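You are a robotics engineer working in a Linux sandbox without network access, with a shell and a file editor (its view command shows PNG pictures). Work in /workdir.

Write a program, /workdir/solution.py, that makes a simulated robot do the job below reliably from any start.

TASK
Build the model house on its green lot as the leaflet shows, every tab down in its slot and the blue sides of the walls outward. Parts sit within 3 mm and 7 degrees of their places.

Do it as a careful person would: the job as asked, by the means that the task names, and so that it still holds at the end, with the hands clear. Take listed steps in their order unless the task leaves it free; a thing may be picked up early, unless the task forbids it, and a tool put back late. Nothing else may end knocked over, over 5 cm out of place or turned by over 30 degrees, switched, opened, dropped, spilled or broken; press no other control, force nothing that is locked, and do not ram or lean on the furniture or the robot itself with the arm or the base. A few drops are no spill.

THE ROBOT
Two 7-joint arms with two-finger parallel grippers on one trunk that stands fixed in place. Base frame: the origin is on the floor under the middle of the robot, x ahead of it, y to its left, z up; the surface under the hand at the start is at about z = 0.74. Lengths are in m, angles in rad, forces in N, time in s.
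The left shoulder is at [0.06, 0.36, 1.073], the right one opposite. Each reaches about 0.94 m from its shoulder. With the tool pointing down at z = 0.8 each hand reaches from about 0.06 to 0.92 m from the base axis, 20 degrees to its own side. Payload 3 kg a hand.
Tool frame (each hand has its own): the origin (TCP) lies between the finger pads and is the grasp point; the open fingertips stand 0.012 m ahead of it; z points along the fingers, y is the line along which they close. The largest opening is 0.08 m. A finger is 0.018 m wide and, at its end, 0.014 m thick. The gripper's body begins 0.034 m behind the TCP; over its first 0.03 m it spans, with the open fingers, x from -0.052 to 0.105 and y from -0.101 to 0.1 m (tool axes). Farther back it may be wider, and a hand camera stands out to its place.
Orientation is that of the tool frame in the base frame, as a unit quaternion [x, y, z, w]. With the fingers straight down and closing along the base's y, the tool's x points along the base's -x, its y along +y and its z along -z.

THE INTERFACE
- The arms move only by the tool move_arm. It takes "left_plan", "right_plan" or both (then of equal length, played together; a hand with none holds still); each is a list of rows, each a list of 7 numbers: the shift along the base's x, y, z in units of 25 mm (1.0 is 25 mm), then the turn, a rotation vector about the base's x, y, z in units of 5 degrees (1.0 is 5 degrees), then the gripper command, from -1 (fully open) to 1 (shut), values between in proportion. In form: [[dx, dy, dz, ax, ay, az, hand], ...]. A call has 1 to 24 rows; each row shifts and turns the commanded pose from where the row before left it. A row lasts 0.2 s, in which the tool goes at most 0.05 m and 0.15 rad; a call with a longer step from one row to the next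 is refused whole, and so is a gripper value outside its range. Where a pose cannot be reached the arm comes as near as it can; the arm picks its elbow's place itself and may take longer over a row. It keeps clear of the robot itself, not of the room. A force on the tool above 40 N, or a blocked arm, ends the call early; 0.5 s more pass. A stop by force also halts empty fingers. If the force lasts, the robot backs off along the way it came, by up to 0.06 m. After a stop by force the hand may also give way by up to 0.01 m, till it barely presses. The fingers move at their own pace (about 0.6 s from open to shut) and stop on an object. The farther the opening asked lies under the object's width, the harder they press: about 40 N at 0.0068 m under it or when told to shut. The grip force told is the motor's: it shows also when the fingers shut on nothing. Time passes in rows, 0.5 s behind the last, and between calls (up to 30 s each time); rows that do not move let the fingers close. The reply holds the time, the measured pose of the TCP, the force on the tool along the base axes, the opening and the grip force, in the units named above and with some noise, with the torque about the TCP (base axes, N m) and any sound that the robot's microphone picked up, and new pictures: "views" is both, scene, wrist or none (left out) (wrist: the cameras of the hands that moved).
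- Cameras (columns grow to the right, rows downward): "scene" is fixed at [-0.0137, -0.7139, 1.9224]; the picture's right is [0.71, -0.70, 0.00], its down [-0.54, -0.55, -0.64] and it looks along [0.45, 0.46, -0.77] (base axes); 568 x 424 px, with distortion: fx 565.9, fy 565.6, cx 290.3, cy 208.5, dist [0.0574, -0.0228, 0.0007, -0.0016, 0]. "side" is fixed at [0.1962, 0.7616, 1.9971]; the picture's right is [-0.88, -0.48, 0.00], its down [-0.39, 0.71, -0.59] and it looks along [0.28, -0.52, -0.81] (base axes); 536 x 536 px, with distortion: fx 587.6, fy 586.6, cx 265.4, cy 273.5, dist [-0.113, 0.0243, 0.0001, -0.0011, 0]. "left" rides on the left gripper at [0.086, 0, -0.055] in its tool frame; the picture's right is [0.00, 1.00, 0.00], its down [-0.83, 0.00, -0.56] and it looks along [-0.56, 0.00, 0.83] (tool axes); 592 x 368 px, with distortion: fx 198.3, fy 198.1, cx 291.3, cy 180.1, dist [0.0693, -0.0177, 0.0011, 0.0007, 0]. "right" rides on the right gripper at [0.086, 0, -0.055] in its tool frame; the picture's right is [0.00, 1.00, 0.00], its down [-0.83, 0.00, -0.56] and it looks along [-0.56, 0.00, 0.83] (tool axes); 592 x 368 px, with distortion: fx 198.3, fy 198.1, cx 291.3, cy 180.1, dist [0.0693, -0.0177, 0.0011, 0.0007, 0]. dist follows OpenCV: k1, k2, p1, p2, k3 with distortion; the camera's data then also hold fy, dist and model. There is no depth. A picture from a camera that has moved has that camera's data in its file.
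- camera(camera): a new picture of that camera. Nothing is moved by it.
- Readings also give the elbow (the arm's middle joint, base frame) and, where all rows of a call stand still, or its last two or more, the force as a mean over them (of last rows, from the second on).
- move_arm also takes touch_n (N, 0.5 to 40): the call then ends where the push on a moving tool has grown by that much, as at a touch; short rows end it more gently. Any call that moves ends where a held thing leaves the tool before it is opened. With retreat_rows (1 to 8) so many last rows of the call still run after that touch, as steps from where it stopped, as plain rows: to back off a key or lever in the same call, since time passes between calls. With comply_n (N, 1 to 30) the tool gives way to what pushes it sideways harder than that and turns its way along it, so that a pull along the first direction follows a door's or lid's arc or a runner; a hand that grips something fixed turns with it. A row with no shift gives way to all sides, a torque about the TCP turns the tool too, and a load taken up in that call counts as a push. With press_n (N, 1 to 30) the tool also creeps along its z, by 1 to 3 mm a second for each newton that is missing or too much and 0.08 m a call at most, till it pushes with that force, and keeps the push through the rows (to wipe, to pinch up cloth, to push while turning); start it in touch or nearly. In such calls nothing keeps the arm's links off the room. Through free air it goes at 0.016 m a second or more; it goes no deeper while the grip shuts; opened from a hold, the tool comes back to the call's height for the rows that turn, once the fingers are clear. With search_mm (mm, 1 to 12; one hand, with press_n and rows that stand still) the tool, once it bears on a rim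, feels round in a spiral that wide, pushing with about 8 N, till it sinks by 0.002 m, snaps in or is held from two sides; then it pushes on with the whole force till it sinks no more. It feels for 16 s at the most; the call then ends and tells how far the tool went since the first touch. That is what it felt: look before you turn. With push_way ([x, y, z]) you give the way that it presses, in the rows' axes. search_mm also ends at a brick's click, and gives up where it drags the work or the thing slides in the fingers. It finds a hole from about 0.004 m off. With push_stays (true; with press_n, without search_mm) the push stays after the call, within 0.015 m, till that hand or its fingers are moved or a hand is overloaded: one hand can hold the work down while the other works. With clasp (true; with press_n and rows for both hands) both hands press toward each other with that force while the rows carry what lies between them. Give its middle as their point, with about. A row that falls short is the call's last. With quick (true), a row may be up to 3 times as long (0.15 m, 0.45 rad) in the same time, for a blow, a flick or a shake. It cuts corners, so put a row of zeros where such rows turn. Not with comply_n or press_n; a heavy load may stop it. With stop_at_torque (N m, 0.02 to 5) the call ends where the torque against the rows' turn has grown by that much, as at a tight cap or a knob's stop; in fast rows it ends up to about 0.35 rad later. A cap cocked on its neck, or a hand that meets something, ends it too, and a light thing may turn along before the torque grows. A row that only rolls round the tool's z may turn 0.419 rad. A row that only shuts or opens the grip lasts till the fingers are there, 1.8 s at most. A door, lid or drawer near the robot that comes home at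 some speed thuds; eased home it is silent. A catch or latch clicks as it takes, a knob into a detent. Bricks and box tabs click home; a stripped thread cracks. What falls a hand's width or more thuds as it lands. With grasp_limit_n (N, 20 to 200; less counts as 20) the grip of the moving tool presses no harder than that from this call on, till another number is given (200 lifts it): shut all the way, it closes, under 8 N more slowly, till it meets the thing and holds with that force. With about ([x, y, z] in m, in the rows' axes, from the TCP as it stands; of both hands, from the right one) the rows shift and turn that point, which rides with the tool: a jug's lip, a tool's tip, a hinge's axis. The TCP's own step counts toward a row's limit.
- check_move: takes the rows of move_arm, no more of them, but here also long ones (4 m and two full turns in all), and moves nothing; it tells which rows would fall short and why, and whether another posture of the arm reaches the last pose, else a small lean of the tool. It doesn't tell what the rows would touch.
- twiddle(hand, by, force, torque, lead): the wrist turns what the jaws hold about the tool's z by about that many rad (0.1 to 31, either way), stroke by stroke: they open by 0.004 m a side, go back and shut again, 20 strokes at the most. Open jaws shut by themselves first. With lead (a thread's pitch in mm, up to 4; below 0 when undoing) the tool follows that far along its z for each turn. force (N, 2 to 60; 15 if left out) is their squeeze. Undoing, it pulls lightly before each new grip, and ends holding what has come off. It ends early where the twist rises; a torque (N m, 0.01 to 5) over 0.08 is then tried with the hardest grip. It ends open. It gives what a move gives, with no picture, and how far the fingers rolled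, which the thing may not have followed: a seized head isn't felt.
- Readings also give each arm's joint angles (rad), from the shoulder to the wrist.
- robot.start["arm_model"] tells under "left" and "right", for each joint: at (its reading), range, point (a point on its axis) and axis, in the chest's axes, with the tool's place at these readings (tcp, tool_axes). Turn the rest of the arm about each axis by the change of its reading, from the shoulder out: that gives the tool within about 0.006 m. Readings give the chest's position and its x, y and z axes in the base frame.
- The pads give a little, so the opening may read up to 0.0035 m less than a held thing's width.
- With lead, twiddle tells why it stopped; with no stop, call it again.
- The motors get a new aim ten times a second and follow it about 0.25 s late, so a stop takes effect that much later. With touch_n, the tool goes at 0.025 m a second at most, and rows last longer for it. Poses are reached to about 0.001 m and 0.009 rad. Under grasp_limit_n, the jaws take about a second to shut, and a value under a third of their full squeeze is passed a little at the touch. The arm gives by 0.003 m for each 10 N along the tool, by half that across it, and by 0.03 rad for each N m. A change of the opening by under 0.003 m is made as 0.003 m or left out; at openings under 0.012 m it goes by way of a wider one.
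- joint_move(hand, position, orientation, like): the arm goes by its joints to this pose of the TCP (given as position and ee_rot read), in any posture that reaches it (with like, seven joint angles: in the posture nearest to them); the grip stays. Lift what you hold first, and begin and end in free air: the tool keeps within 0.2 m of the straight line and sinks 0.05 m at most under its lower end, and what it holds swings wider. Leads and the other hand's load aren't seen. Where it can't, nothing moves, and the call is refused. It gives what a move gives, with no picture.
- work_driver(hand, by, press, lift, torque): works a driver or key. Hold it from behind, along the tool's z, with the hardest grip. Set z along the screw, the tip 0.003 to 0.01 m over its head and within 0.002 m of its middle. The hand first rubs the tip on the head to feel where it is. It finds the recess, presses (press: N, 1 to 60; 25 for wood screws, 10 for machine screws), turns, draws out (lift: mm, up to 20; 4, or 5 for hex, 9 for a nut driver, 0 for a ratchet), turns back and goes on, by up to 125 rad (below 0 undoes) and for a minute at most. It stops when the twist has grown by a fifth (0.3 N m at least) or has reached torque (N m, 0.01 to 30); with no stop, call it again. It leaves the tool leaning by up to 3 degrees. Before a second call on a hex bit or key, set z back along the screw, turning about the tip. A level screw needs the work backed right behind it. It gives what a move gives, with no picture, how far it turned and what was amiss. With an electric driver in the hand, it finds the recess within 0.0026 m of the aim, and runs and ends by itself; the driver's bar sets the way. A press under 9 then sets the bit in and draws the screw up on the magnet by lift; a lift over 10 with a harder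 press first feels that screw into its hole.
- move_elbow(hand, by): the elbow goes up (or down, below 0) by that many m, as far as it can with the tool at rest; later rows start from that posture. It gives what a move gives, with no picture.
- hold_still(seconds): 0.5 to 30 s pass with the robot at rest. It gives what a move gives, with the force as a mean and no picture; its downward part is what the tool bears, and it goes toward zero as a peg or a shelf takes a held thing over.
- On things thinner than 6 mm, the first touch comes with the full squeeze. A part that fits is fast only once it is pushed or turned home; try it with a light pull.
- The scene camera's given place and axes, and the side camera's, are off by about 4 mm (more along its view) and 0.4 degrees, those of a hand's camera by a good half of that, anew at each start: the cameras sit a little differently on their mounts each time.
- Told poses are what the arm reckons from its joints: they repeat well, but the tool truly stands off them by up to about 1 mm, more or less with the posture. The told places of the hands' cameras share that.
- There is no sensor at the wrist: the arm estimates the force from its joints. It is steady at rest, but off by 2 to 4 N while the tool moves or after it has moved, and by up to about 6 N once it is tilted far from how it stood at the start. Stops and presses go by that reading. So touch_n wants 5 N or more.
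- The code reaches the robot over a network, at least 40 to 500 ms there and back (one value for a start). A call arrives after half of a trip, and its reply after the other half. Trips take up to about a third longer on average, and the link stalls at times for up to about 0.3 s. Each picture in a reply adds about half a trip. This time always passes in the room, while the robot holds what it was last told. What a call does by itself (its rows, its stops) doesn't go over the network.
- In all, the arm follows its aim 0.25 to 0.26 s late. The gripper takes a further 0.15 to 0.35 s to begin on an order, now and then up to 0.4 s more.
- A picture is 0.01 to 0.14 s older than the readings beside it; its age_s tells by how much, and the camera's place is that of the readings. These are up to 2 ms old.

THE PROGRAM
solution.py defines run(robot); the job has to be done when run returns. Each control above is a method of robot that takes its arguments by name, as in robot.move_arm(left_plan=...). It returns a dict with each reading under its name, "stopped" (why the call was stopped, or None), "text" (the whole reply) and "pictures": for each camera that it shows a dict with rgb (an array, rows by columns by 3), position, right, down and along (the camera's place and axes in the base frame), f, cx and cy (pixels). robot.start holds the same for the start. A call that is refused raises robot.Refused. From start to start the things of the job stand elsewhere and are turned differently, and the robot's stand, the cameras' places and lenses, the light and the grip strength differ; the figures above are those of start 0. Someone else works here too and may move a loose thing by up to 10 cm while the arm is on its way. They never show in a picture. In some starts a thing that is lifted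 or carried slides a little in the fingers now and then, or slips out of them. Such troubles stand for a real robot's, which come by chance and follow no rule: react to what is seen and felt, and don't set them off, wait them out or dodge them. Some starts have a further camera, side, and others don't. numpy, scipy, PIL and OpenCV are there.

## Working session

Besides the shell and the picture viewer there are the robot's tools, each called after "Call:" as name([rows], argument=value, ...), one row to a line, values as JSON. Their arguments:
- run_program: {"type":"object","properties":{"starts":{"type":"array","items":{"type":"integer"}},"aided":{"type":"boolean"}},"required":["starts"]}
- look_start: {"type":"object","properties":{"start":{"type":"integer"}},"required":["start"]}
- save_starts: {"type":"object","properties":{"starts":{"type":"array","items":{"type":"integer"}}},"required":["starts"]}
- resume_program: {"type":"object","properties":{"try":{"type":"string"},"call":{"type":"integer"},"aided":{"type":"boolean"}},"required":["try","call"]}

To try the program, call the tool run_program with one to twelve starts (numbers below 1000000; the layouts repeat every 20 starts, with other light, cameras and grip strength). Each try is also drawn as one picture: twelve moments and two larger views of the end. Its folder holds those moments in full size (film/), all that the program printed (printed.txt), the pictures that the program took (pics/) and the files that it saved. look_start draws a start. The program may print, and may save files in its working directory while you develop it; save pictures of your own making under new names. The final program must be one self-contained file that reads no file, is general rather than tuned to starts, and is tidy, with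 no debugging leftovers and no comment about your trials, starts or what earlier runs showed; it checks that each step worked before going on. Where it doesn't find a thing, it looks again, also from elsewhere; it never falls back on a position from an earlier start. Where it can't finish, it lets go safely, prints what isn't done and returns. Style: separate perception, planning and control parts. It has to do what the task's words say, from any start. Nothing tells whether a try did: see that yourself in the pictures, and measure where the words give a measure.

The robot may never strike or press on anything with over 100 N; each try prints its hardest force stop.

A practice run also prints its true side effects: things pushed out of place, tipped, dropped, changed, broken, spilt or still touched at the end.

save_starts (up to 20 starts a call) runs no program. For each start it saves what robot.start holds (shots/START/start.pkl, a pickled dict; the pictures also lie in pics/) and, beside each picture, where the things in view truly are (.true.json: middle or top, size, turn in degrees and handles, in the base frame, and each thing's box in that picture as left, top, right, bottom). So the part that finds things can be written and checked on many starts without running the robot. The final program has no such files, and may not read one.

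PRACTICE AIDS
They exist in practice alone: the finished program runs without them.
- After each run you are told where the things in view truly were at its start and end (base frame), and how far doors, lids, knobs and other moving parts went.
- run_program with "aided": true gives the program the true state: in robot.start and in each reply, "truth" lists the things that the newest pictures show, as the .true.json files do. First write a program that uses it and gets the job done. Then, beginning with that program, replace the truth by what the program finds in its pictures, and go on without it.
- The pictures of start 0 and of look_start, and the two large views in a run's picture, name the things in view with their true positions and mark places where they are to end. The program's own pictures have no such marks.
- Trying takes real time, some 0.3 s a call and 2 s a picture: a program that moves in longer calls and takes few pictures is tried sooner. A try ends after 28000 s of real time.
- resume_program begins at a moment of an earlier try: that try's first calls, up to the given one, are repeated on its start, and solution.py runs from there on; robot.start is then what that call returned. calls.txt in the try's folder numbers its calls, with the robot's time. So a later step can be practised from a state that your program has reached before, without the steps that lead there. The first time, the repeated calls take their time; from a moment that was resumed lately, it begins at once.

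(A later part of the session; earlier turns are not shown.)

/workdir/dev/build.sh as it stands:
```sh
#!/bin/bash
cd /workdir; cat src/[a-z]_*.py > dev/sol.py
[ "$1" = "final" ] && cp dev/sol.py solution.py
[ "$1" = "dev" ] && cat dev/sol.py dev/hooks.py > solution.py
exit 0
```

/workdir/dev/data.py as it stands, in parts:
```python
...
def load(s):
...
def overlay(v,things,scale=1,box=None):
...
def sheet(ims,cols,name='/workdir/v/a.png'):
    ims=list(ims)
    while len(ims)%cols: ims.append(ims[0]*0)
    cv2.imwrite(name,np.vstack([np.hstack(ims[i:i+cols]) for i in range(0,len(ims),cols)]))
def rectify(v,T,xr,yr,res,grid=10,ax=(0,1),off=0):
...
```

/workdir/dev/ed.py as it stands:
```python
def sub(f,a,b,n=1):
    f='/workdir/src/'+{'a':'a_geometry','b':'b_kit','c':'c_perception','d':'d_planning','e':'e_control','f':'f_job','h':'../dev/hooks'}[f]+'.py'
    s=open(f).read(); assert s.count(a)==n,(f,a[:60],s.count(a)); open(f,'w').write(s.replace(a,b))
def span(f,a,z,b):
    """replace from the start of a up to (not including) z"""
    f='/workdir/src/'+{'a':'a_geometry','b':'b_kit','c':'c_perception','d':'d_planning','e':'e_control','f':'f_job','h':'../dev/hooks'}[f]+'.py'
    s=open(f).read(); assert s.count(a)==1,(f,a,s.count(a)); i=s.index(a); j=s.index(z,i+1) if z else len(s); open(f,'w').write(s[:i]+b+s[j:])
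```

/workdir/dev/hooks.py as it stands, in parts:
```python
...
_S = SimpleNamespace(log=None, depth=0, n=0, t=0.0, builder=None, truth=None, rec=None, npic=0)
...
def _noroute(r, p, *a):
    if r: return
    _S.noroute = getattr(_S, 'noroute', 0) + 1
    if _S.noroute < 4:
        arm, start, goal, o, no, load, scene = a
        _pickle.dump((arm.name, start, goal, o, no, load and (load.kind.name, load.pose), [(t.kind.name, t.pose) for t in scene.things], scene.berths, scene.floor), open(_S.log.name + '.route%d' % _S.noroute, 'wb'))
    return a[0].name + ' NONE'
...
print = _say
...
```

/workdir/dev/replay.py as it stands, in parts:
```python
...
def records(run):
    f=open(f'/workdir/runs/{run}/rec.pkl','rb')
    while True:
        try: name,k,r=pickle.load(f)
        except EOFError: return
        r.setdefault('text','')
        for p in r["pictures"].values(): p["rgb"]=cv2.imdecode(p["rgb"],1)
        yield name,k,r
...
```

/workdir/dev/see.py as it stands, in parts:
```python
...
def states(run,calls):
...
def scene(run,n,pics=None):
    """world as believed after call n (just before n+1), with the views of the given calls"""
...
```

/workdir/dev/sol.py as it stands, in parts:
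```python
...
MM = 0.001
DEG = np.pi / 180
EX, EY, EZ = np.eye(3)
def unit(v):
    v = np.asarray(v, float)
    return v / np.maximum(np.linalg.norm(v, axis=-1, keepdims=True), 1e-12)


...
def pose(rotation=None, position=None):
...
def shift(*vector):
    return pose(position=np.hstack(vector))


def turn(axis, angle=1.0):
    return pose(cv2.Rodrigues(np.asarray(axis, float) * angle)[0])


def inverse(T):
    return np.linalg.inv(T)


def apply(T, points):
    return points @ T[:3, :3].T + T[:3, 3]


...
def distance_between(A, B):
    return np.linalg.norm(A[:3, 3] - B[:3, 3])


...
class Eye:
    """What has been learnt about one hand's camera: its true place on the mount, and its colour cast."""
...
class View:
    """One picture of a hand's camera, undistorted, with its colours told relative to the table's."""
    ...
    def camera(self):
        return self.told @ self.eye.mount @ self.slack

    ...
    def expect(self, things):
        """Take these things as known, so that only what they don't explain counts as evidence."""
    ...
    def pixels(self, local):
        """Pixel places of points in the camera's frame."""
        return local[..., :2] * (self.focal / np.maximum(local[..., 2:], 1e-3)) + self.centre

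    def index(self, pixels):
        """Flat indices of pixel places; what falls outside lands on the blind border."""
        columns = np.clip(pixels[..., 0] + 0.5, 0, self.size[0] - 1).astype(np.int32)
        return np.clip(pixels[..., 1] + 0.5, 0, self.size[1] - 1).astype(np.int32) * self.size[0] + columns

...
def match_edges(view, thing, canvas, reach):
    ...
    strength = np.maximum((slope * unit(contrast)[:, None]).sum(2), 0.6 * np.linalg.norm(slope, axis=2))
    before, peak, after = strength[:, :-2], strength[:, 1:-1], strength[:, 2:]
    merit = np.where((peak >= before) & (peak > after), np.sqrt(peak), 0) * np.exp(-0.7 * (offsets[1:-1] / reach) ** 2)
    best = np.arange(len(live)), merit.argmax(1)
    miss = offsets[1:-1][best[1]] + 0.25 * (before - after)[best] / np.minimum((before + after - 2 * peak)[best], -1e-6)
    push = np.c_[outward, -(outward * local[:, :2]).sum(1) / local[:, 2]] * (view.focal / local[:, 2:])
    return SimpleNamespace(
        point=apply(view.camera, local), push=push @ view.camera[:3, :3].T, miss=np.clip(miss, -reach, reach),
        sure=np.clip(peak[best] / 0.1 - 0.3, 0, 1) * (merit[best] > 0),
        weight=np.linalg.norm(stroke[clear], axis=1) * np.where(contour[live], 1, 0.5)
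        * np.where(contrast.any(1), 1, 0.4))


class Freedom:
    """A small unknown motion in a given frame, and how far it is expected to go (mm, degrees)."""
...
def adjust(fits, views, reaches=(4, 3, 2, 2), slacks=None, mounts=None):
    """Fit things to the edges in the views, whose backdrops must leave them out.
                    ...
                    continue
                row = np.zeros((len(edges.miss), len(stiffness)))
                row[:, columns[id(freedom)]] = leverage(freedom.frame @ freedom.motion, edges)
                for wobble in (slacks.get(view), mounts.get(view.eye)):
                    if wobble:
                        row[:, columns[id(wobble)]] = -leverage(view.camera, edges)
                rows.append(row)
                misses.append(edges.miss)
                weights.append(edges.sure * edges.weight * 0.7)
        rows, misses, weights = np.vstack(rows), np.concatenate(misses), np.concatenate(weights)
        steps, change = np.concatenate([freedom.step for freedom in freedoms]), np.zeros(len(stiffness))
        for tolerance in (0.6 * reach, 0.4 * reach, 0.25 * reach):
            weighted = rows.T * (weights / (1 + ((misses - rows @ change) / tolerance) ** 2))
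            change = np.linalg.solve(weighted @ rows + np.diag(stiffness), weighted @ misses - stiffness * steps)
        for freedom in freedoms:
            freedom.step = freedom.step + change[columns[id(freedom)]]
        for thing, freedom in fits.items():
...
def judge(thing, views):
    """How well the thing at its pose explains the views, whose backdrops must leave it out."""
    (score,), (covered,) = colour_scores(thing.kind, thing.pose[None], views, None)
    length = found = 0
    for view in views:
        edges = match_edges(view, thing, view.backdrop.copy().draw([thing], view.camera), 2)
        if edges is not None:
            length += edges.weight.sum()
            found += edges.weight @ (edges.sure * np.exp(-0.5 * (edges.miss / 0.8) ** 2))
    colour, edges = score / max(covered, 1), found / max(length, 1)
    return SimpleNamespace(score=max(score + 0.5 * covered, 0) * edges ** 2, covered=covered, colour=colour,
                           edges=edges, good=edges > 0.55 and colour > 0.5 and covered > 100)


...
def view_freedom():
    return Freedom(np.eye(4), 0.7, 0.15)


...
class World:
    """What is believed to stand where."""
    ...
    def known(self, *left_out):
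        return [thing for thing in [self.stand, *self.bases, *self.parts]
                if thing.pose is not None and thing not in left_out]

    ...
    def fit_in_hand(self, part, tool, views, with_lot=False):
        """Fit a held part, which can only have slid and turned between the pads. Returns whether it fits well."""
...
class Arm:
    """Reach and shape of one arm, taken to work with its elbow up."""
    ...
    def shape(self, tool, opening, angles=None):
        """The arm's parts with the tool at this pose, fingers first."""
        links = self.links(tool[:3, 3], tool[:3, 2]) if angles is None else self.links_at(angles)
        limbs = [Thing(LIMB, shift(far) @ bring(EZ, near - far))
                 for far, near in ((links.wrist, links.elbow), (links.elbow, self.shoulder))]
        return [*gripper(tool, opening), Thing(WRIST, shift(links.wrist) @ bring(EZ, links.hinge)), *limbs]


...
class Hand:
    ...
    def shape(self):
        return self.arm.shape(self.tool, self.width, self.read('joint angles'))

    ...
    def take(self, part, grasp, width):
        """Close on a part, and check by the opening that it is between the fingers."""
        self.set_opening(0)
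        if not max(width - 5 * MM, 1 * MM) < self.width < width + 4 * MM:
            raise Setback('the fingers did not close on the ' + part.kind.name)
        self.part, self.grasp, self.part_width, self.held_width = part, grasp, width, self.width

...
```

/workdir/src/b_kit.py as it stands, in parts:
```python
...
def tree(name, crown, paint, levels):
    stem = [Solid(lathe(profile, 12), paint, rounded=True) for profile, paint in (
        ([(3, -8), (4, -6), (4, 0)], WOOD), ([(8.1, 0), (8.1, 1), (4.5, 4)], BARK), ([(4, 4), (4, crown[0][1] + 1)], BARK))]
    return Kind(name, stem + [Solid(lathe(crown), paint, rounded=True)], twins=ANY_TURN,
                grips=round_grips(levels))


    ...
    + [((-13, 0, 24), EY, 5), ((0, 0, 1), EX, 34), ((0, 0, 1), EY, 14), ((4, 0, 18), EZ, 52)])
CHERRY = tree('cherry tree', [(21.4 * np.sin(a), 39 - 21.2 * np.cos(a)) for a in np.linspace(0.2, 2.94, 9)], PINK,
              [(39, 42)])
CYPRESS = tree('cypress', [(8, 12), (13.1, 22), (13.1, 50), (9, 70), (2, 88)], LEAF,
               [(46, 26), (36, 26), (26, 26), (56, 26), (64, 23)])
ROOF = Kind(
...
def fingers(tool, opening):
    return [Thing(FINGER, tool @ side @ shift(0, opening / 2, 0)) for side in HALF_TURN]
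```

View /workdir/v/a.png

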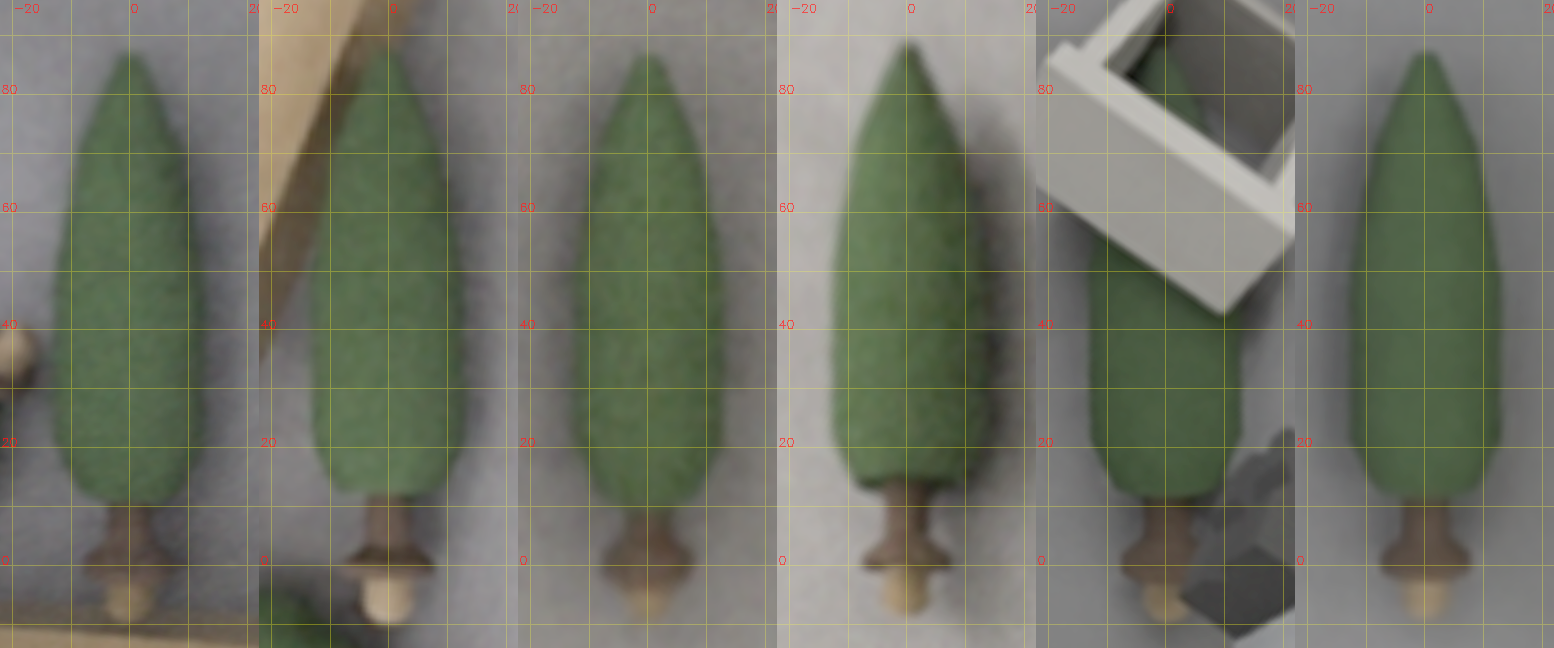

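```bash
cd /workdir/dev && python - <<'EOF'
from ed import *
sub('b',"[(8, 12), (13.1, 22), (13.1, 50), (9, 70), (2, 88)]","[(9, 12), (13, 22), (13, 45), (9.5, 68), (2, 88)]")
sub('b',"[(46, 26), (36, 26), (26, 26), (56, 26), (64, 23)]","[(44, 26), (36, 26), (26, 26), (54, 25), (62, 23)]")
sub('b',"([(3, -8), (4, -6), (4, 0)], WOOD), ([(8.1, 0), (8.1, 1), (4.5, 4)], BARK), ([(4, 4),","([(2.5, -8), (4, -6), (4, 0)], WOOD), ([(8, 0), (8, 1), (4, 6)], BARK), ([(4, 6),")
sub('h',"if _S.noroute < 4:","if _S.noroute < 4 and 'null' not in _S.log.name:")
EOF
./build.sh; cat > bench.py <<'EOF'
"""bench.py make RUN.. : caches the in-hand sights and the after-release checks of runs in /tmp/bench/"""
from see import *
import re
def cases(run):
    out=[]; held=False
    for l in open(f'/workdir/runs/{run}/log.txt'):
        m=re.match(r'\s*(\d+)\s+\d+\s+\d+ (\s*)(\w+)',l)
        if m and m[3]=='fit_in_hand': out.append(('hand',int(m[1])))
        if m and m[3]=='fit_with_lot' and len(m[2])==1 and held: out.append(('seat',int(m[1])))
        if m and m[3]=='fit_in_hand': held=True
        elif m and m[3] in('install','SAY') or m and m[3]=='fit_with_lot' and len(m[2])==1: held=False
    return out
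if __name__=='__main__':
  os.makedirs('/tmp/bench',exist_ok=True)
  for run in sys.argv[1:]:
    S=states(run,0); C=dict((n,k) for k,n in cases(run)); rd=None; pics=[]
    for i,(name,k,r) in enumerate(records(run)):
        if i==0: start={a:b for a,b in r.items() if a!='pictures'}
        if name!='camera': rd=r; pics=[]
        else: pics=pics[-1:]+[(k['camera'],r['pictures'][k['camera']],r.get('truth') or [])]
        if i in C and i-1 in S and len(pics)==2: pickle.dump((C[i],S[i-1],start,rd,pics),open(f'/tmp/bench/{run}_{i:04d}.pkl','wb'))
EOF
python bench.py 011_start0 011_start3 011_start6 011_start15 | tail -3; ls /tmp/bench | wc -l
cat > t23.py <<'EOF'
from data import *
import glob
np.set_printoptions(precision=1,suppress=True,linewidth=200)
def tool_of(r,h): return pose(Rotation.from_quat(r[h+'_ee_rot']).as_matrix(), r[h+'_position'])
def case(f):
    kind,S,start,rd,pics=pickle.load(open(f,'rb')); w=World(); vars(w.table).update(S['table'])
    for t,p in zip([w.stand,*w.bases,*w.parts],S['poses']): t.pose=p
    eyes={}; w.held=None; A={h:Arm(h,start) for h in('left','right')}
    for name,mount,col,part,grasp,pw,tool,width in S['hands']:
        e=eyes[name]=Eye(); e.mount,e.table_colour=mount,col
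        if part is not None: w.held,w.tool,w.hand,w.grasp=w.parts[part],tool,name,grasp
    V=[]
    for h,p,tr in pics:
        o='left' if h=='right' else 'right'
        V.append(View(eyes[h],p,fingers(tool_of(rd,h),rd[h+'_gripper_width'])+A[o].shape(tool_of(rd,o),rd[o+'_gripper_width'],np.array(rd[o+'_joint angles'])),w.known(),w.table))
    w.truth=pics[0][2]+pics[1][2]; w.placed=S['placed']; w.first=pics[0][0]
    return kind,w,V
def err(w,p):
    def tr(t):
        c=[x for x in w.truth if t.kind.name.split()[0] in x['name']]
        return min(c,key=lambda x:np.linalg.norm(t.middle-x['centre'])) if c else None
    a,b=tr(p),tr(w.lot)
    if a is None or b is None: return None
    return np.r_[(p.middle-a['centre']-(w.lot.middle+[0,0,.0003]-b['centre']))*1e3, np.arccos(min(1,p.pose[2,2]))/DEG-a['tilt']]
def fmt(f): return 'c%.1f e%.2f n%.0f'%(f.colour,f.edges,f.covered)
if __name__=='__main__':
    part,of=int(sys.argv[1]),2; rng=np.random.default_rng(1); E=[]; slide=float(sys.argv[2]); nb=0
    for f in sorted(glob.glob('/tmp/bench/*'))[part::of]:
        kind,w,V=case(f)
        if kind!='hand' or w.held is None or w.first!=w.hand or distance_between(w.held.pose,w.lot.pose)>.2: continue
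        p=w.held
        if p.kind is CYPRESS and rng.random()<.6: continue
        if slide:
            x,z,a=rng.normal(size=3)*slide; p.pose=w.tool@shift(x*MM,0,z*MM)@turn(EY,a*DEG)@inverse(w.tool)@p.pose
        ok=w.fit_in_hand(p,w.tool,V,True); e=err(w,p)
        if e is None: continue
        for v in V: v.expect(w.known(p))
        j=judge(p,V); bad=not ok or np.abs(e[:3]).max()>1.8 or abs(e[3])>1.8; nb+=bad
        if bad: print(f[15:-4],p.kind.name,ok,e,fmt(j))
        else: E.append(np.r_[e,j.edges*10])
    print(len(E),'good',nb,'bad; rms',np.sqrt(np.mean(np.square(E),0)).round(2).tolist())
EOF
cat > two.sh <<'EOF'
#!/bin/bash
s=$1; shift
python $s 0 "$@" > /tmp/two0 2>&1 & python $s 1 "$@" > /tmp/two1 2>&1; wait; cat /tmp/two0 /tmp/two1
EOF
chmod +x two.sh; time ./two.sh t23.py 0
```

```text
252
start0_0346 cherry tree True [0.3 1.6 1.8 0.3] c2.7 e0.73 n7576
start0_0448 cypress False [-1.2 -0.1 -0.2  0.2] c2.3 e0.40 n3572
start0_0501 cypress False [-2.  -0.1  1.9  0.3] c2.2 e0.46 n3342
start0_0580 cypress False [-1.6  0.3  0.8 -0.6] c2.5 e0.36 n3588
start0_0650 cypress False [-1.5  0.1  1.1 -0.2] c2.4 e0.34 n3659
start15_0350 cherry tree True [-0.1 -0.   1.3  3.7] c2.7 e0.68 n7269
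start3_0194 door wall False [ -3.3 -38.7  12.  -45.3] c-1.4 e0.08 n7040
start3_0348 chimney False [ 1.3  0.2 -0.7 -0.8] c0.3 e0.67 n5319
start3_0492 cherry tree True [ 2.1 -3.   2.8  4.3] c1.8 e0.65 n7970
start3_0503 cherry tree True [ 1.7 -3.4  2.7 -5.4] c1.7 e0.65 n7940
start3_0592 cypress True [-0.2  0.1  1.3 -2.4] c2.4 e0.64 n5113
start3_0629 cypress True [-0.3 -1.4  3.5  9.4] c2.3 e0.67 n3855
start3_0675 cypress True [-0.4  0.2  1.2 -2.3] c2.4 e0.58 n5156
start3_0701 cypress True [ 0.9 -1.2  1.7  4.4] c1.8 e0.65 n3243
start3_0718 cypress True [ 0.4 -0.9  1.3  3.8] c1.9 e0.65 n3161
start3_0778 cypress True [-0.7 -1.   1.9  6.6] c2.4 e0.66 n4243
start3_0814 cypress True [ 0.4 -1.4  3.   5.7] c2.2 e0.61 n4379
start6_0214 door wall True [-0.3 -1.9  0.1  0.1] c1.7 e0.79 n11308
start6_0348 chimney False [ 0.7  2.2 -3.4 -0.9] c1.6 e0.19 n5461
start6_0444 cherry tree True [-0.8 -0.5  3.   1.6] c2.6 e0.76 n6997
start6_0450 cherry tree True [-0.5 -0.5  2.8  7. ] c2.6 e0.74 n6840
51 good 21 bad; rms [0.51, 0.5, 0.58, 0.56, 8.38]
start0_0434 cypress False [-0.9  0.5 -0.4  0.1] c2.3 e0.37 n3519
start0_0451 cypress False [-1.3 -0.1  0.3 -0.8] c2.3 e0.41 n3574
start0_0510 cypress False [ 0.2  0.6  3.8 -1.4] c2.2 e0.05 n3114
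start0_0582 cypress False [-1.6  0.3  0.8 -0.6] c2.5 e0.36 n3584
start0_0652 cypress False [-1.5  0.1  1.1 -0.2] c2.3 e0.33 n3658
start3_0196 door wall False [ -3.3 -38.7  12.  -45.3] c-1.4 e0.09 n7041
start3_0350 chimney False [ 1.3  0.2 -0.7 -0.8] c0.4 e0.65 n5326
start3_0377 chimney True [ 1.1  0.3 -2.  -0.2] c1.6 e0.80 n5119
start3_0495 cherry tree True [ 1.2 -2.5  2.4 -4.9] c2.0 e0.68 n7865
start3_0587 cypress True [-0.1 -3.1  2.7  8.7] c2.1 e0.71 n4169
start3_0614 cypress True [-0.3  0.2  1.9 -3.6] c2.4 e0.60 n5039
start3_0626 cypress True [ 0.8 -2.8  3.4  9.5] c1.7 e0.69 n3262
start3_0670 cypress True [-1.1 -1.9  2.8  9.3] c2.3 e0.68 n4098
start3_0704 cypress True [ 0.3 -1.   2.1  5.6] c2.3 e0.66 n4208
start3_0775 cypress True [-2.5  2.1  6.5 11.9] c2.1 e0.67 n3624
start3_0811 cypress True [ 0.6 -1.3  1.8  5.5] c1.9 e0.67 n3321
start6_0042 hall wall True [-0.2 -4.7  0.7 -0.3] c3.0 e0.82 n5417
start6_0447 cherry tree True [-0.2 -1.   2.6 -9. ] c2.6 e0.61 n6918
start6_0457 cherry tree True [-1.6 -0.1  2.   6.4] c2.6 e0.75 n6966
start6_0469 cherry tree True [-1.8 -0.6  0.6 -1.9] c2.6 e0.65 n7429
52 good 20 bad; rms [0.52, 0.58, 0.65, 0.48, 8.3]
real	0m49.595s
user	1m32.925s
sys	0m0.695s
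```

```bash
cd /workdir/dev && python - <<'EOF'
from ed import *
sub('c',"weights.append(edges.sure * edges.weight * 0.7)","weights.append(edges.sure * edges.weight * 0.1)")
sub('c',"sure=np.clip(peak[best] / 0.1 - 0.3, 0, 1) * (merit[best] > 0),","sure=np.clip(peak[best] / (0.11 * np.sqrt(profile.mean((1, 2)) + 0.05)) - 0.3, 0, 1) * (merit[best] > 0),")
sub('c',"return Freedom(np.eye(4), 0.7, 0.15)","return Freedom(np.eye(4), 1.2, 0.25)")
EOF
./build.sh; cat > t24.py <<'EOF'
from t23 import *
ims=[]; sc=float(sys.argv[1])
for n in sys.argv[2:]:
    kind,w,V=case('/tmp/bench/011_start%s.pkl'%n); p=w.held
    ok=w.fit_in_hand(p,w.tool,V,True); print(n,ok,err(w,p))
    for k,v in enumerate(V):
        v.rgb=(255*(v.rgb/255.)**.6).astype(np.uint8)
        ims.append(overlay(v,w.known(w.stand),sc*(1,1.8)[k],(p.middle,(400,420))))
sheet(ims,4)
EOF
python t24.py 2.6 3_0492 6_0444 0_0448 3_0629
```

```text
3_0492 True [ 2.1 -2.9  2.7  4.1]
6_0444 True [-1.5 -0.4  1.5 -1.7]
0_0448 True [-0.8 -0.1  0.   1.1]
3_0629 True [ 0.6 -2.   2.5  5.7]
```

View /workdir/v/a.png

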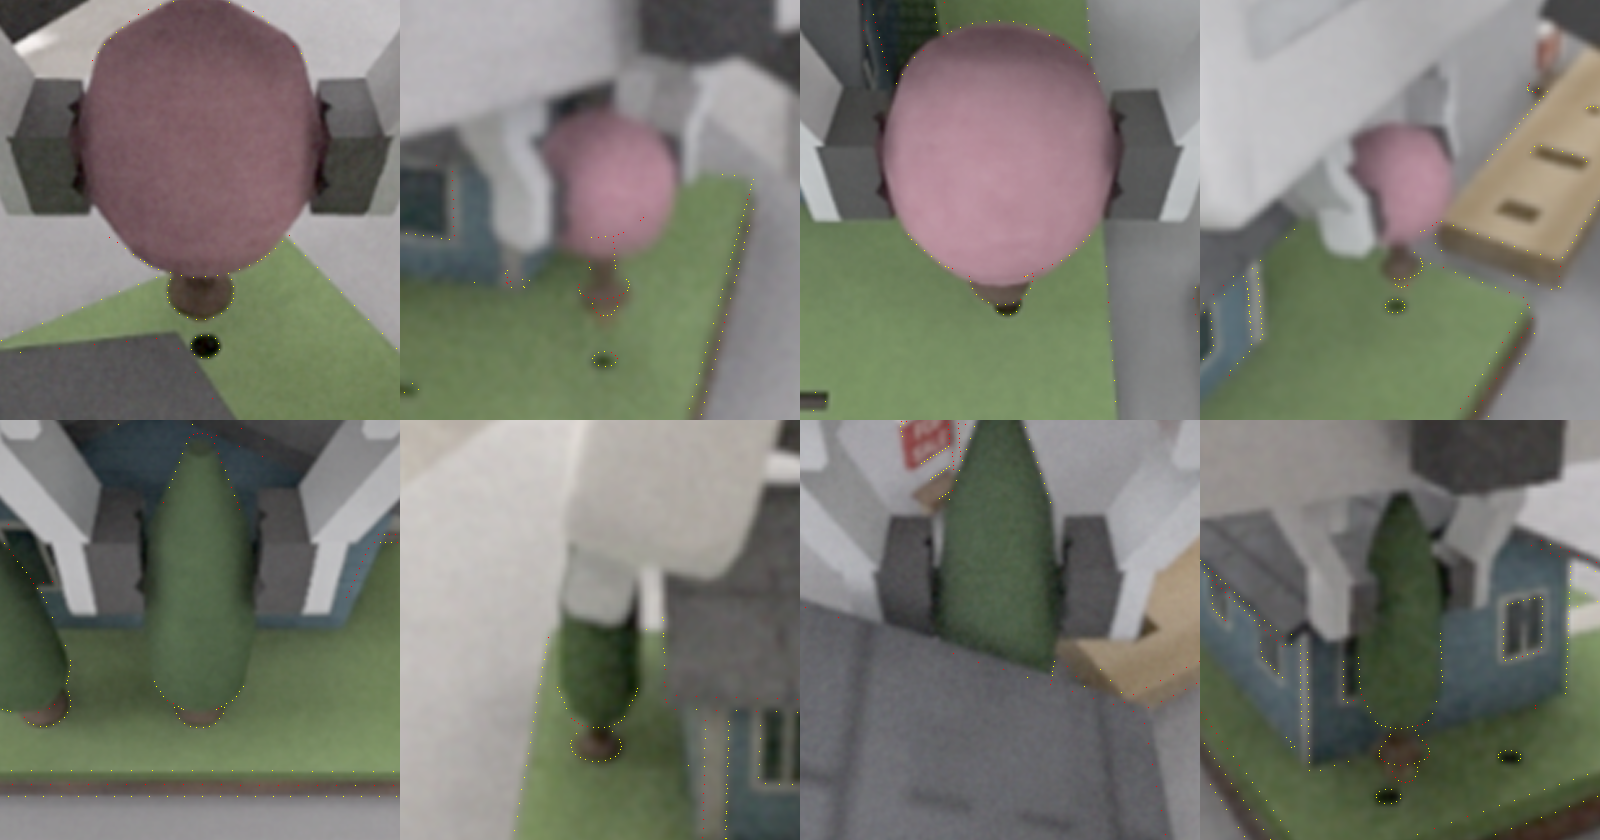

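```bash
cd /workdir/dev && cat > t22.py <<'EOF'
from see import *
ims=[]
for run in ('011_start3','011_start0','011_start15','011_start6'):
    S=states(run,0); best=[]
    for i,(n,k,r) in enumerate(records(run)):
        if n!='camera' or i+1 not in S or i<28: continue
        p=r['pictures'][k['camera']]
        for idx in (10,):
            P=S[i+1]['poses'][4+idx]
            if P is None or any(h[3]==idx for h in S[i+1]['hands']): continue
            e=apply(inverse(P),np.array(p['position']))-[0,0,.03]
            if -unit(e)@(inverse(P)[:3,:3]@p['along'])>.75 and np.linalg.norm(e)>.12: best.append((np.linalg.norm(e[:2])**4/np.linalg.norm(e)**5,i,idx))
    for _,i,idx in sorted(best)[::-1][:2]:
        w,V=scene(run,i,[i]); t=w.parts[idx]; v=V[0]; v.expect(w.known(t))
        adjust({t:Freedom(t.pose,(2,2,.5),.5)},[v]); e=apply(inverse(t.pose),v.camera[:3,3])-[0,0,.039]
        T=t.pose@turn(EZ,np.arctan2(e[1],e[0])+np.pi/2)@shift(0,0,.039)@turn(EX,-np.arcsin(unit(e)[2]))@shift(0,0,-.039)
        im=rectify(v,T,(-28,28),(-10,68),.14,10,(0,2),0); im=(255*(im/255.)**.6).astype(np.uint8); print(run,i,np.linalg.norm(e).round(2),np.arcsin(unit(e)[2])//DEG)
        for a in np.arange(0,6.28,.1): cv2.circle(im,(int((28+21*np.cos(a))/.14),int((68-39+21*np.sin(a))/.14)),1,(0,255,255))
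        ims.append(im)
sheet(ims,4)
EOF
python t22.py
```

```text
011_start3 81 0.25 18.0
011_start3 270 0.26 24.0
011_start0 352 0.26 23.0
011_start0 413 0.4 5.0
011_start15 638 0.4 14.0
011_start15 568 0.4 14.0
011_start6 486 0.28 22.0
011_start6 499 0.34 26.0
```

View /workdir/v/a.png

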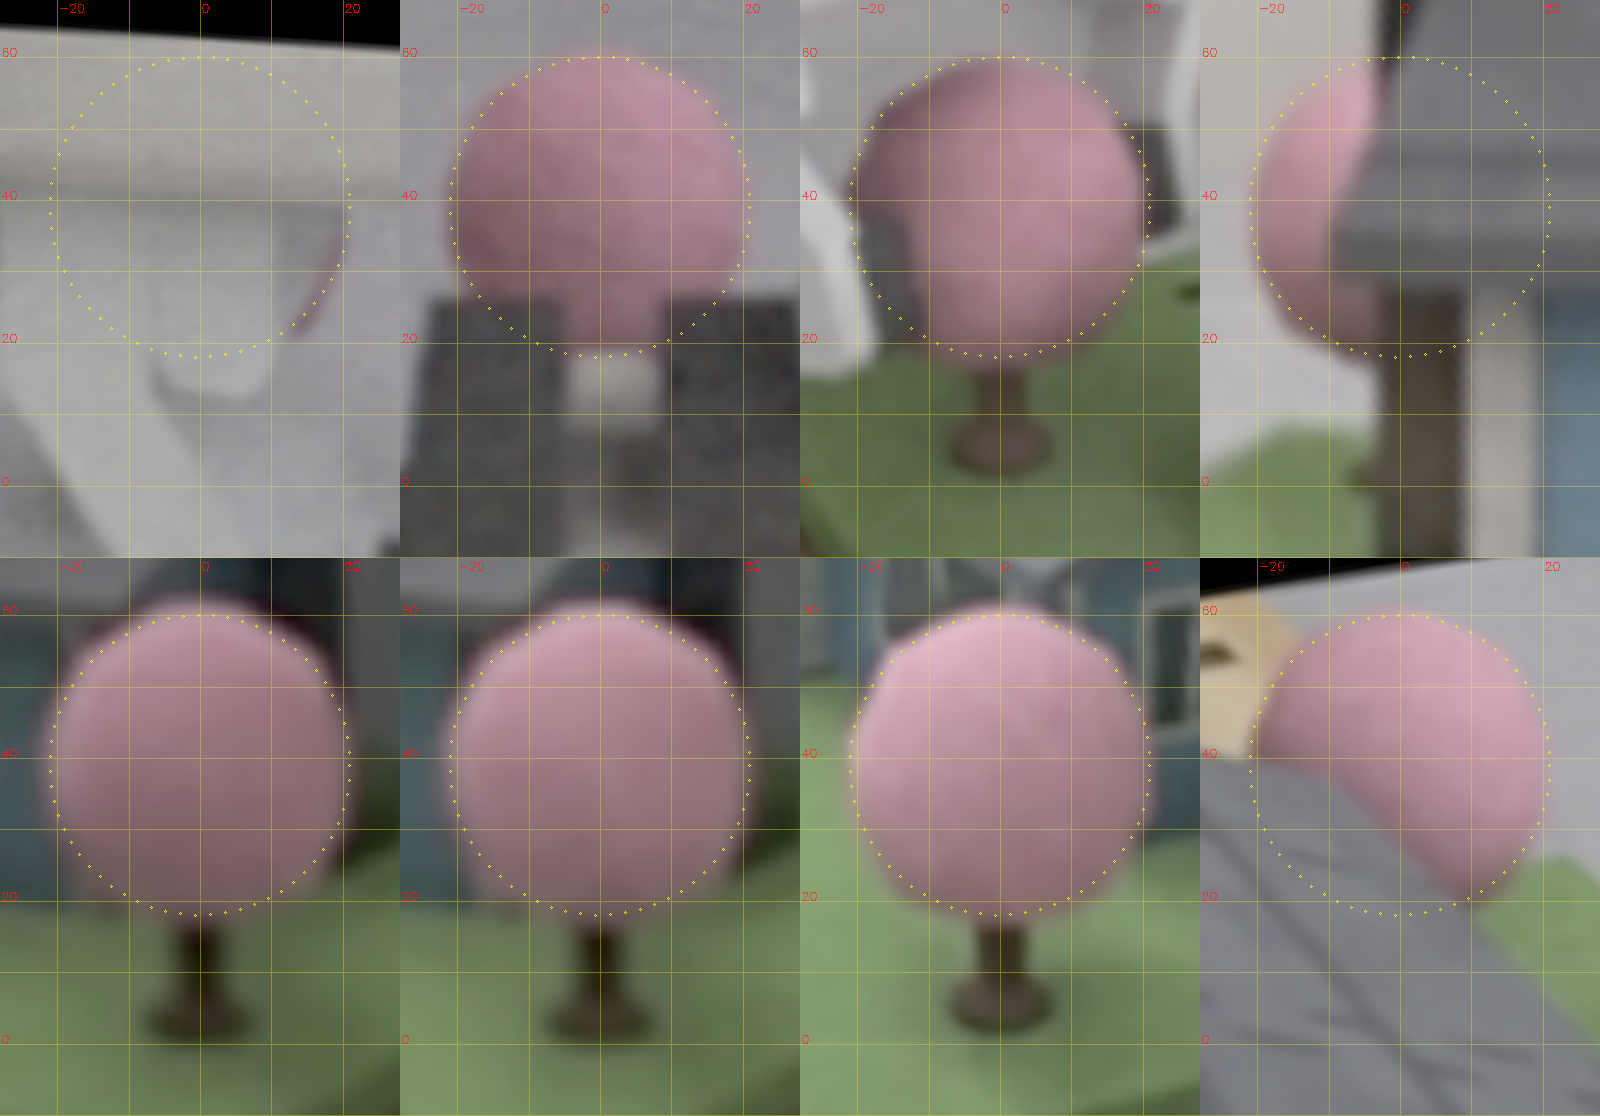

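```bash
cd /workdir/dev && cat > t25.py <<'EOF'
from see import *
import scipy.optimize as so
D=[]
for run in ('011_start3','011_start0','011_start15','011_start6'):
    S=states(run,0); best=[]
    for i,(n,k,r) in enumerate(records(run)):
        if n!='camera' or i+1 not in S or i<28: continue
        p=r['pictures'][k['camera']]; P=S[i+1]['poses'][14]
        if P is None or any(h[3]==10 for h in S[i+1]['hands']) or P[2,2]<.99: continue
        e=apply(inverse(P),np.array(p['position']))-[0,0,.03]
        if -unit(e)@(inverse(P)[:3,:3]@p['along'])>.75 and np.linalg.norm(e)<.27: best.append((np.linalg.norm(e),i))
    for _,i in sorted(best)[:7]:
        w,V=scene(run,i,[i]); t=w.parts[10]; v=V[0]; v.expect(w.known(t))
        t.pose=pose(position=t.pose[:3,3]); adjust({t:Freedom(t.pose,(3,3,.5),.01)},[v])
        c=apply(t.pose,np.array([0,0,.039])); eye=v.camera[:3,3]; d=np.linalg.norm(eye-c); a=unit(c-eye); u=unit(np.cross(a,EZ)); q=np.cross(u,a)
        th=np.arange(0,6.28,.05); R=np.arange(17,26,.1)*MM; dirs=np.cos(th)[:,None]*u+np.sin(th)[:,None]*q
        nrm=dirs*np.sqrt(1-(.021/d)**2)-a*(.021/d)
        px=v.pixels(apply(inverse(v.camera),c+nrm[:,None]*R[:,None])).astype(np.float32)
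        pr=cv2.remap(v.rgb.astype(np.float32),px,None,cv2.INTER_CUBIC); pr=cv2.GaussianBlur(pr,(0,0),3,sigmaY=.01)
        g=np.linalg.norm(np.gradient(pr,axis=1),axis=2); k=g.argmax(1); ix=v.index(px[:,60])
        ok=(k>5)&(k<85)&(g.max(1)>.6*.2/d)&(v.backdrop.nearness.take(ix)*apply(inverse(v.camera),c)[2]<1)&(v.backdrop.nearness.take(v.index(px[:,10]))*apply(inverse(v.camera),c)[2]<1)
        if ok.sum()>50: D.append((d,nrm[ok],R[k[ok]]*1e3)); print(run,i,round(d,2),round(np.arcsin(-a[2])/DEG),ok.sum())
pickle.dump(D,open('/tmp/ch.pkl','wb'))
N=np.vstack([d[1] for d in D]); H=np.concatenate([d[2] for d in D]); I=np.concatenate([[k]*len(d[2]) for k,d in enumerate(D)])
def model(x):
    pr=x[:12].reshape(6,2); off=x[12:].reshape(-1,3)
    return (np.hypot(N[:,0],N[:,1])[:,None]*pr[:,0]+N[:,2:]*(pr[:,1]-39)).max(1)+(N*off[I]).sum(1)
x0=np.r_[9,18,18,25,21,35,21,44,15,54,5,60,np.zeros(3*len(D))]
r=so.least_squares(lambda x:np.r_[model(x)-H,x[12:]*np.tile([.3,.3,1.5],len(D)),(x[:12]-x0[:12])*.15],x0,loss='cauchy',f_scale=.4)
print(r.x[:12].reshape(6,2).round(1).tolist(), np.median(np.abs(model(r.x)-H)))
Hc=H-(N*r.x[12:].reshape(-1,3)[I]).sum(1); ph=np.arcsin(N[:,2])/DEG
print([(a,round(np.median(Hc[abs(ph-a)<3]),1)) for a in range(-66,70,6) if (abs(ph-a)<3).sum()>4])
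EOF
python t25.py
```

```text
011_start3 502 0.1 38 74
011_start3 506 0.12 57 126
011_start3 482 0.13 51 126
011_start3 463 0.13 63 126
011_start3 471 0.14 51 126
011_start3 148 0.19 46 95
011_start3 133 0.19 46 93
011_start0 351 0.1 50 73
011_start0 355 0.13 67 126
011_start0 338 0.13 64 126
011_start0 332 0.2 48 126
011_start0 334 0.2 47 126
011_start0 356 0.26 25 126
011_start15 354 0.1 49 73
011_start15 358 0.13 66 126
011_start15 332 0.13 65 126
011_start15 330 0.2 36 126
011_start15 368 0.2 61 126
011_start15 328 0.2 48 126
011_start15 370 0.2 48 126
011_start6 468 0.1 45 75
011_start6 472 0.12 60 126
011_start6 435 0.13 61 126
011_start6 432 0.19 47 126
011_start6 480 0.2 61 126
011_start6 430 0.2 61 126
011_start6 482 0.2 48 126
[[9.1, 18.0], [16.3, 22.4], [20.6, 32.3], [20.8, 42.4], [15.6, 53.9], [5.0, 60.5]] 0.11425816106027398
[(-60, np.float64(22.2)), (-54, np.float64(22.4)), (-48, np.float64(23.3)), (-42, np.float64(23.1)), (-36, np.float64(23.0)), (-30, np.float64(22.4)), (-24, np.float64(21.7)), (-18, np.float64(21.6)), (-12, np.float64(21.5)), (-6, np.float64(21.1)), (0, np.float64(20.9)), (6, np.float64(21.0)), (12, np.float64(21.1)), (18, np.float64(20.8)), (24, np.float64(20.6)), (30, np.float64(21.0)), (36, np.float64(21.4)), (42, np.float64(21.6)), (48, np.float64(21.6)), (54, np.float64(21.2)), (60, np.float64(21.0)), (66, np.float64(21.5))]
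```

```bash
cd /workdir/dev && python - <<'EOF'
from ed import *
sub('b',"""[(21.4 * np.sin(a), 39 - 21.2 * np.cos(a)) for a in np.linspace(0.2, 2.94, 9)], PINK,
              [(39, 42)])""","""[(9.2, 18), (16.5, 22.4), (21, 32.3), (21, 42.4), (15.8, 53.9), (5, 60.2)], PINK,
              [(38, 42)])""")
sub('c',"""        weight=np.linalg.norm(stroke[clear], axis=1) * np.where(contour[live], 1, 0.5)
""","""        blur=np.hypot(0.7, 0.5 * MM * view.focal / local[:, 2]),
        weight=np.linalg.norm(stroke[clear], axis=1) * np.where(contour[live], 1, 0.5)
""")
sub('c',"weights.append(edges.sure * edges.weight * 0.1)","weights.append(0.05 * edges.sure * edges.weight / edges.blur ** 4)")
sub('c',"np.exp(-0.5 * (edges.miss / 0.8) ** 2))","np.exp(-0.5 * (edges.miss / edges.blur) ** 2))")
EOF
./build.sh; ./two.sh t23.py 0
```

```text
start0_0139 window wall True [-0.4 -0.7 -2.   0.3] c2.6 e0.87 n4859
start0_0580 cypress True [-2.   0.5  0.9 -0.6] c2.5 e0.64 n3555
start3_0144 window wall True [-0.2 -0.9  0.4 -2.4] c2.6 e0.91 n6216
start3_0194 door wall False [ -3.3 -38.7  12.  -45.3] c-1.4 e0.12 n7040
start3_0348 chimney False [ 1.3  0.2 -0.7 -0.8] c0.3 e0.77 n5319
start3_0592 cypress True [-0.3 -0.3  2.1 -4.5] c2.4 e0.73 n5045
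start3_0617 cypress True [ 0.4 -0.3  0.3 -2.1] c2.4 e0.76 n5164
start3_0629 cypress True [ 0.5 -2.   1.7  4. ] c2.2 e0.77 n3963
start3_0675 cypress True [-0.1 -0.9  2.5 -5.6] c2.5 e0.66 n5011
start3_0707 cypress True [ 0.2 -1.   1.5 -3.8] c2.4 e0.65 n5100
start3_0778 cypress True [-1.  -0.3  1.5  5.2] c2.4 e0.78 n4227
start3_0814 cypress True [-0.1 -1.4  2.3  3.6] c2.3 e0.75 n4328
start6_0051 hall wall True [-0.3 -2.  -0.6 -0.5] c2.9 e0.93 n4750
59 good 13 bad; rms [0.57, 0.54, 0.58, 0.47, 8.68]
start0_0510 cypress False [ 0.2  0.6  3.8 -1.4] c2.2 e0.24 n3114
start0_0582 cypress True [-2.4  0.3  1.9 -0.4] c2.5 e0.64 n3583
start3_0196 door wall False [ -3.3 -38.7  12.  -45.3] c-1.4 e0.12 n7041
start3_0350 chimney False [ 1.3  0.2 -0.7 -0.8] c0.4 e0.76 n5326
start3_0587 cypress True [-0.5 -2.5  1.3  3.4] c2.1 e0.76 n4166
start3_0626 cypress True [ 0.1 -1.5  1.7  4.6] c1.8 e0.77 n3121
start3_0670 cypress True [-0.6 -1.3  1.6  4.8] c2.3 e0.79 n4148
start3_0704 cypress True [ 0.3 -0.3  1.3  2.8] c2.3 e0.79 n4253
start3_0725 cypress True [-0.2  0.2  1.  -4. ] c2.4 e0.69 n5090
start6_0042 hall wall True [-0.2 -4.3 -0.1  0.6] c2.8 e0.84 n5426
start6_0447 cherry tree True [-0.1 -0.8  0.1  2.8] c2.6 e0.84 n7025
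61 good 11 bad; rms [0.54, 0.55, 0.61, 0.62, 8.55]
```

```bash
cd /workdir/dev && sed -i 's/(400,420)/(800,420)/; s/sheet(ims,4)/sheet(ims,2)/' t24.py && python t24.py 2 6_0042 3_0194
```

```text
6_0042 True [-0.2 -4.3 -0.1  0.6]
3_0194 False [ -3.3 -38.7  12.  -45.3]
```

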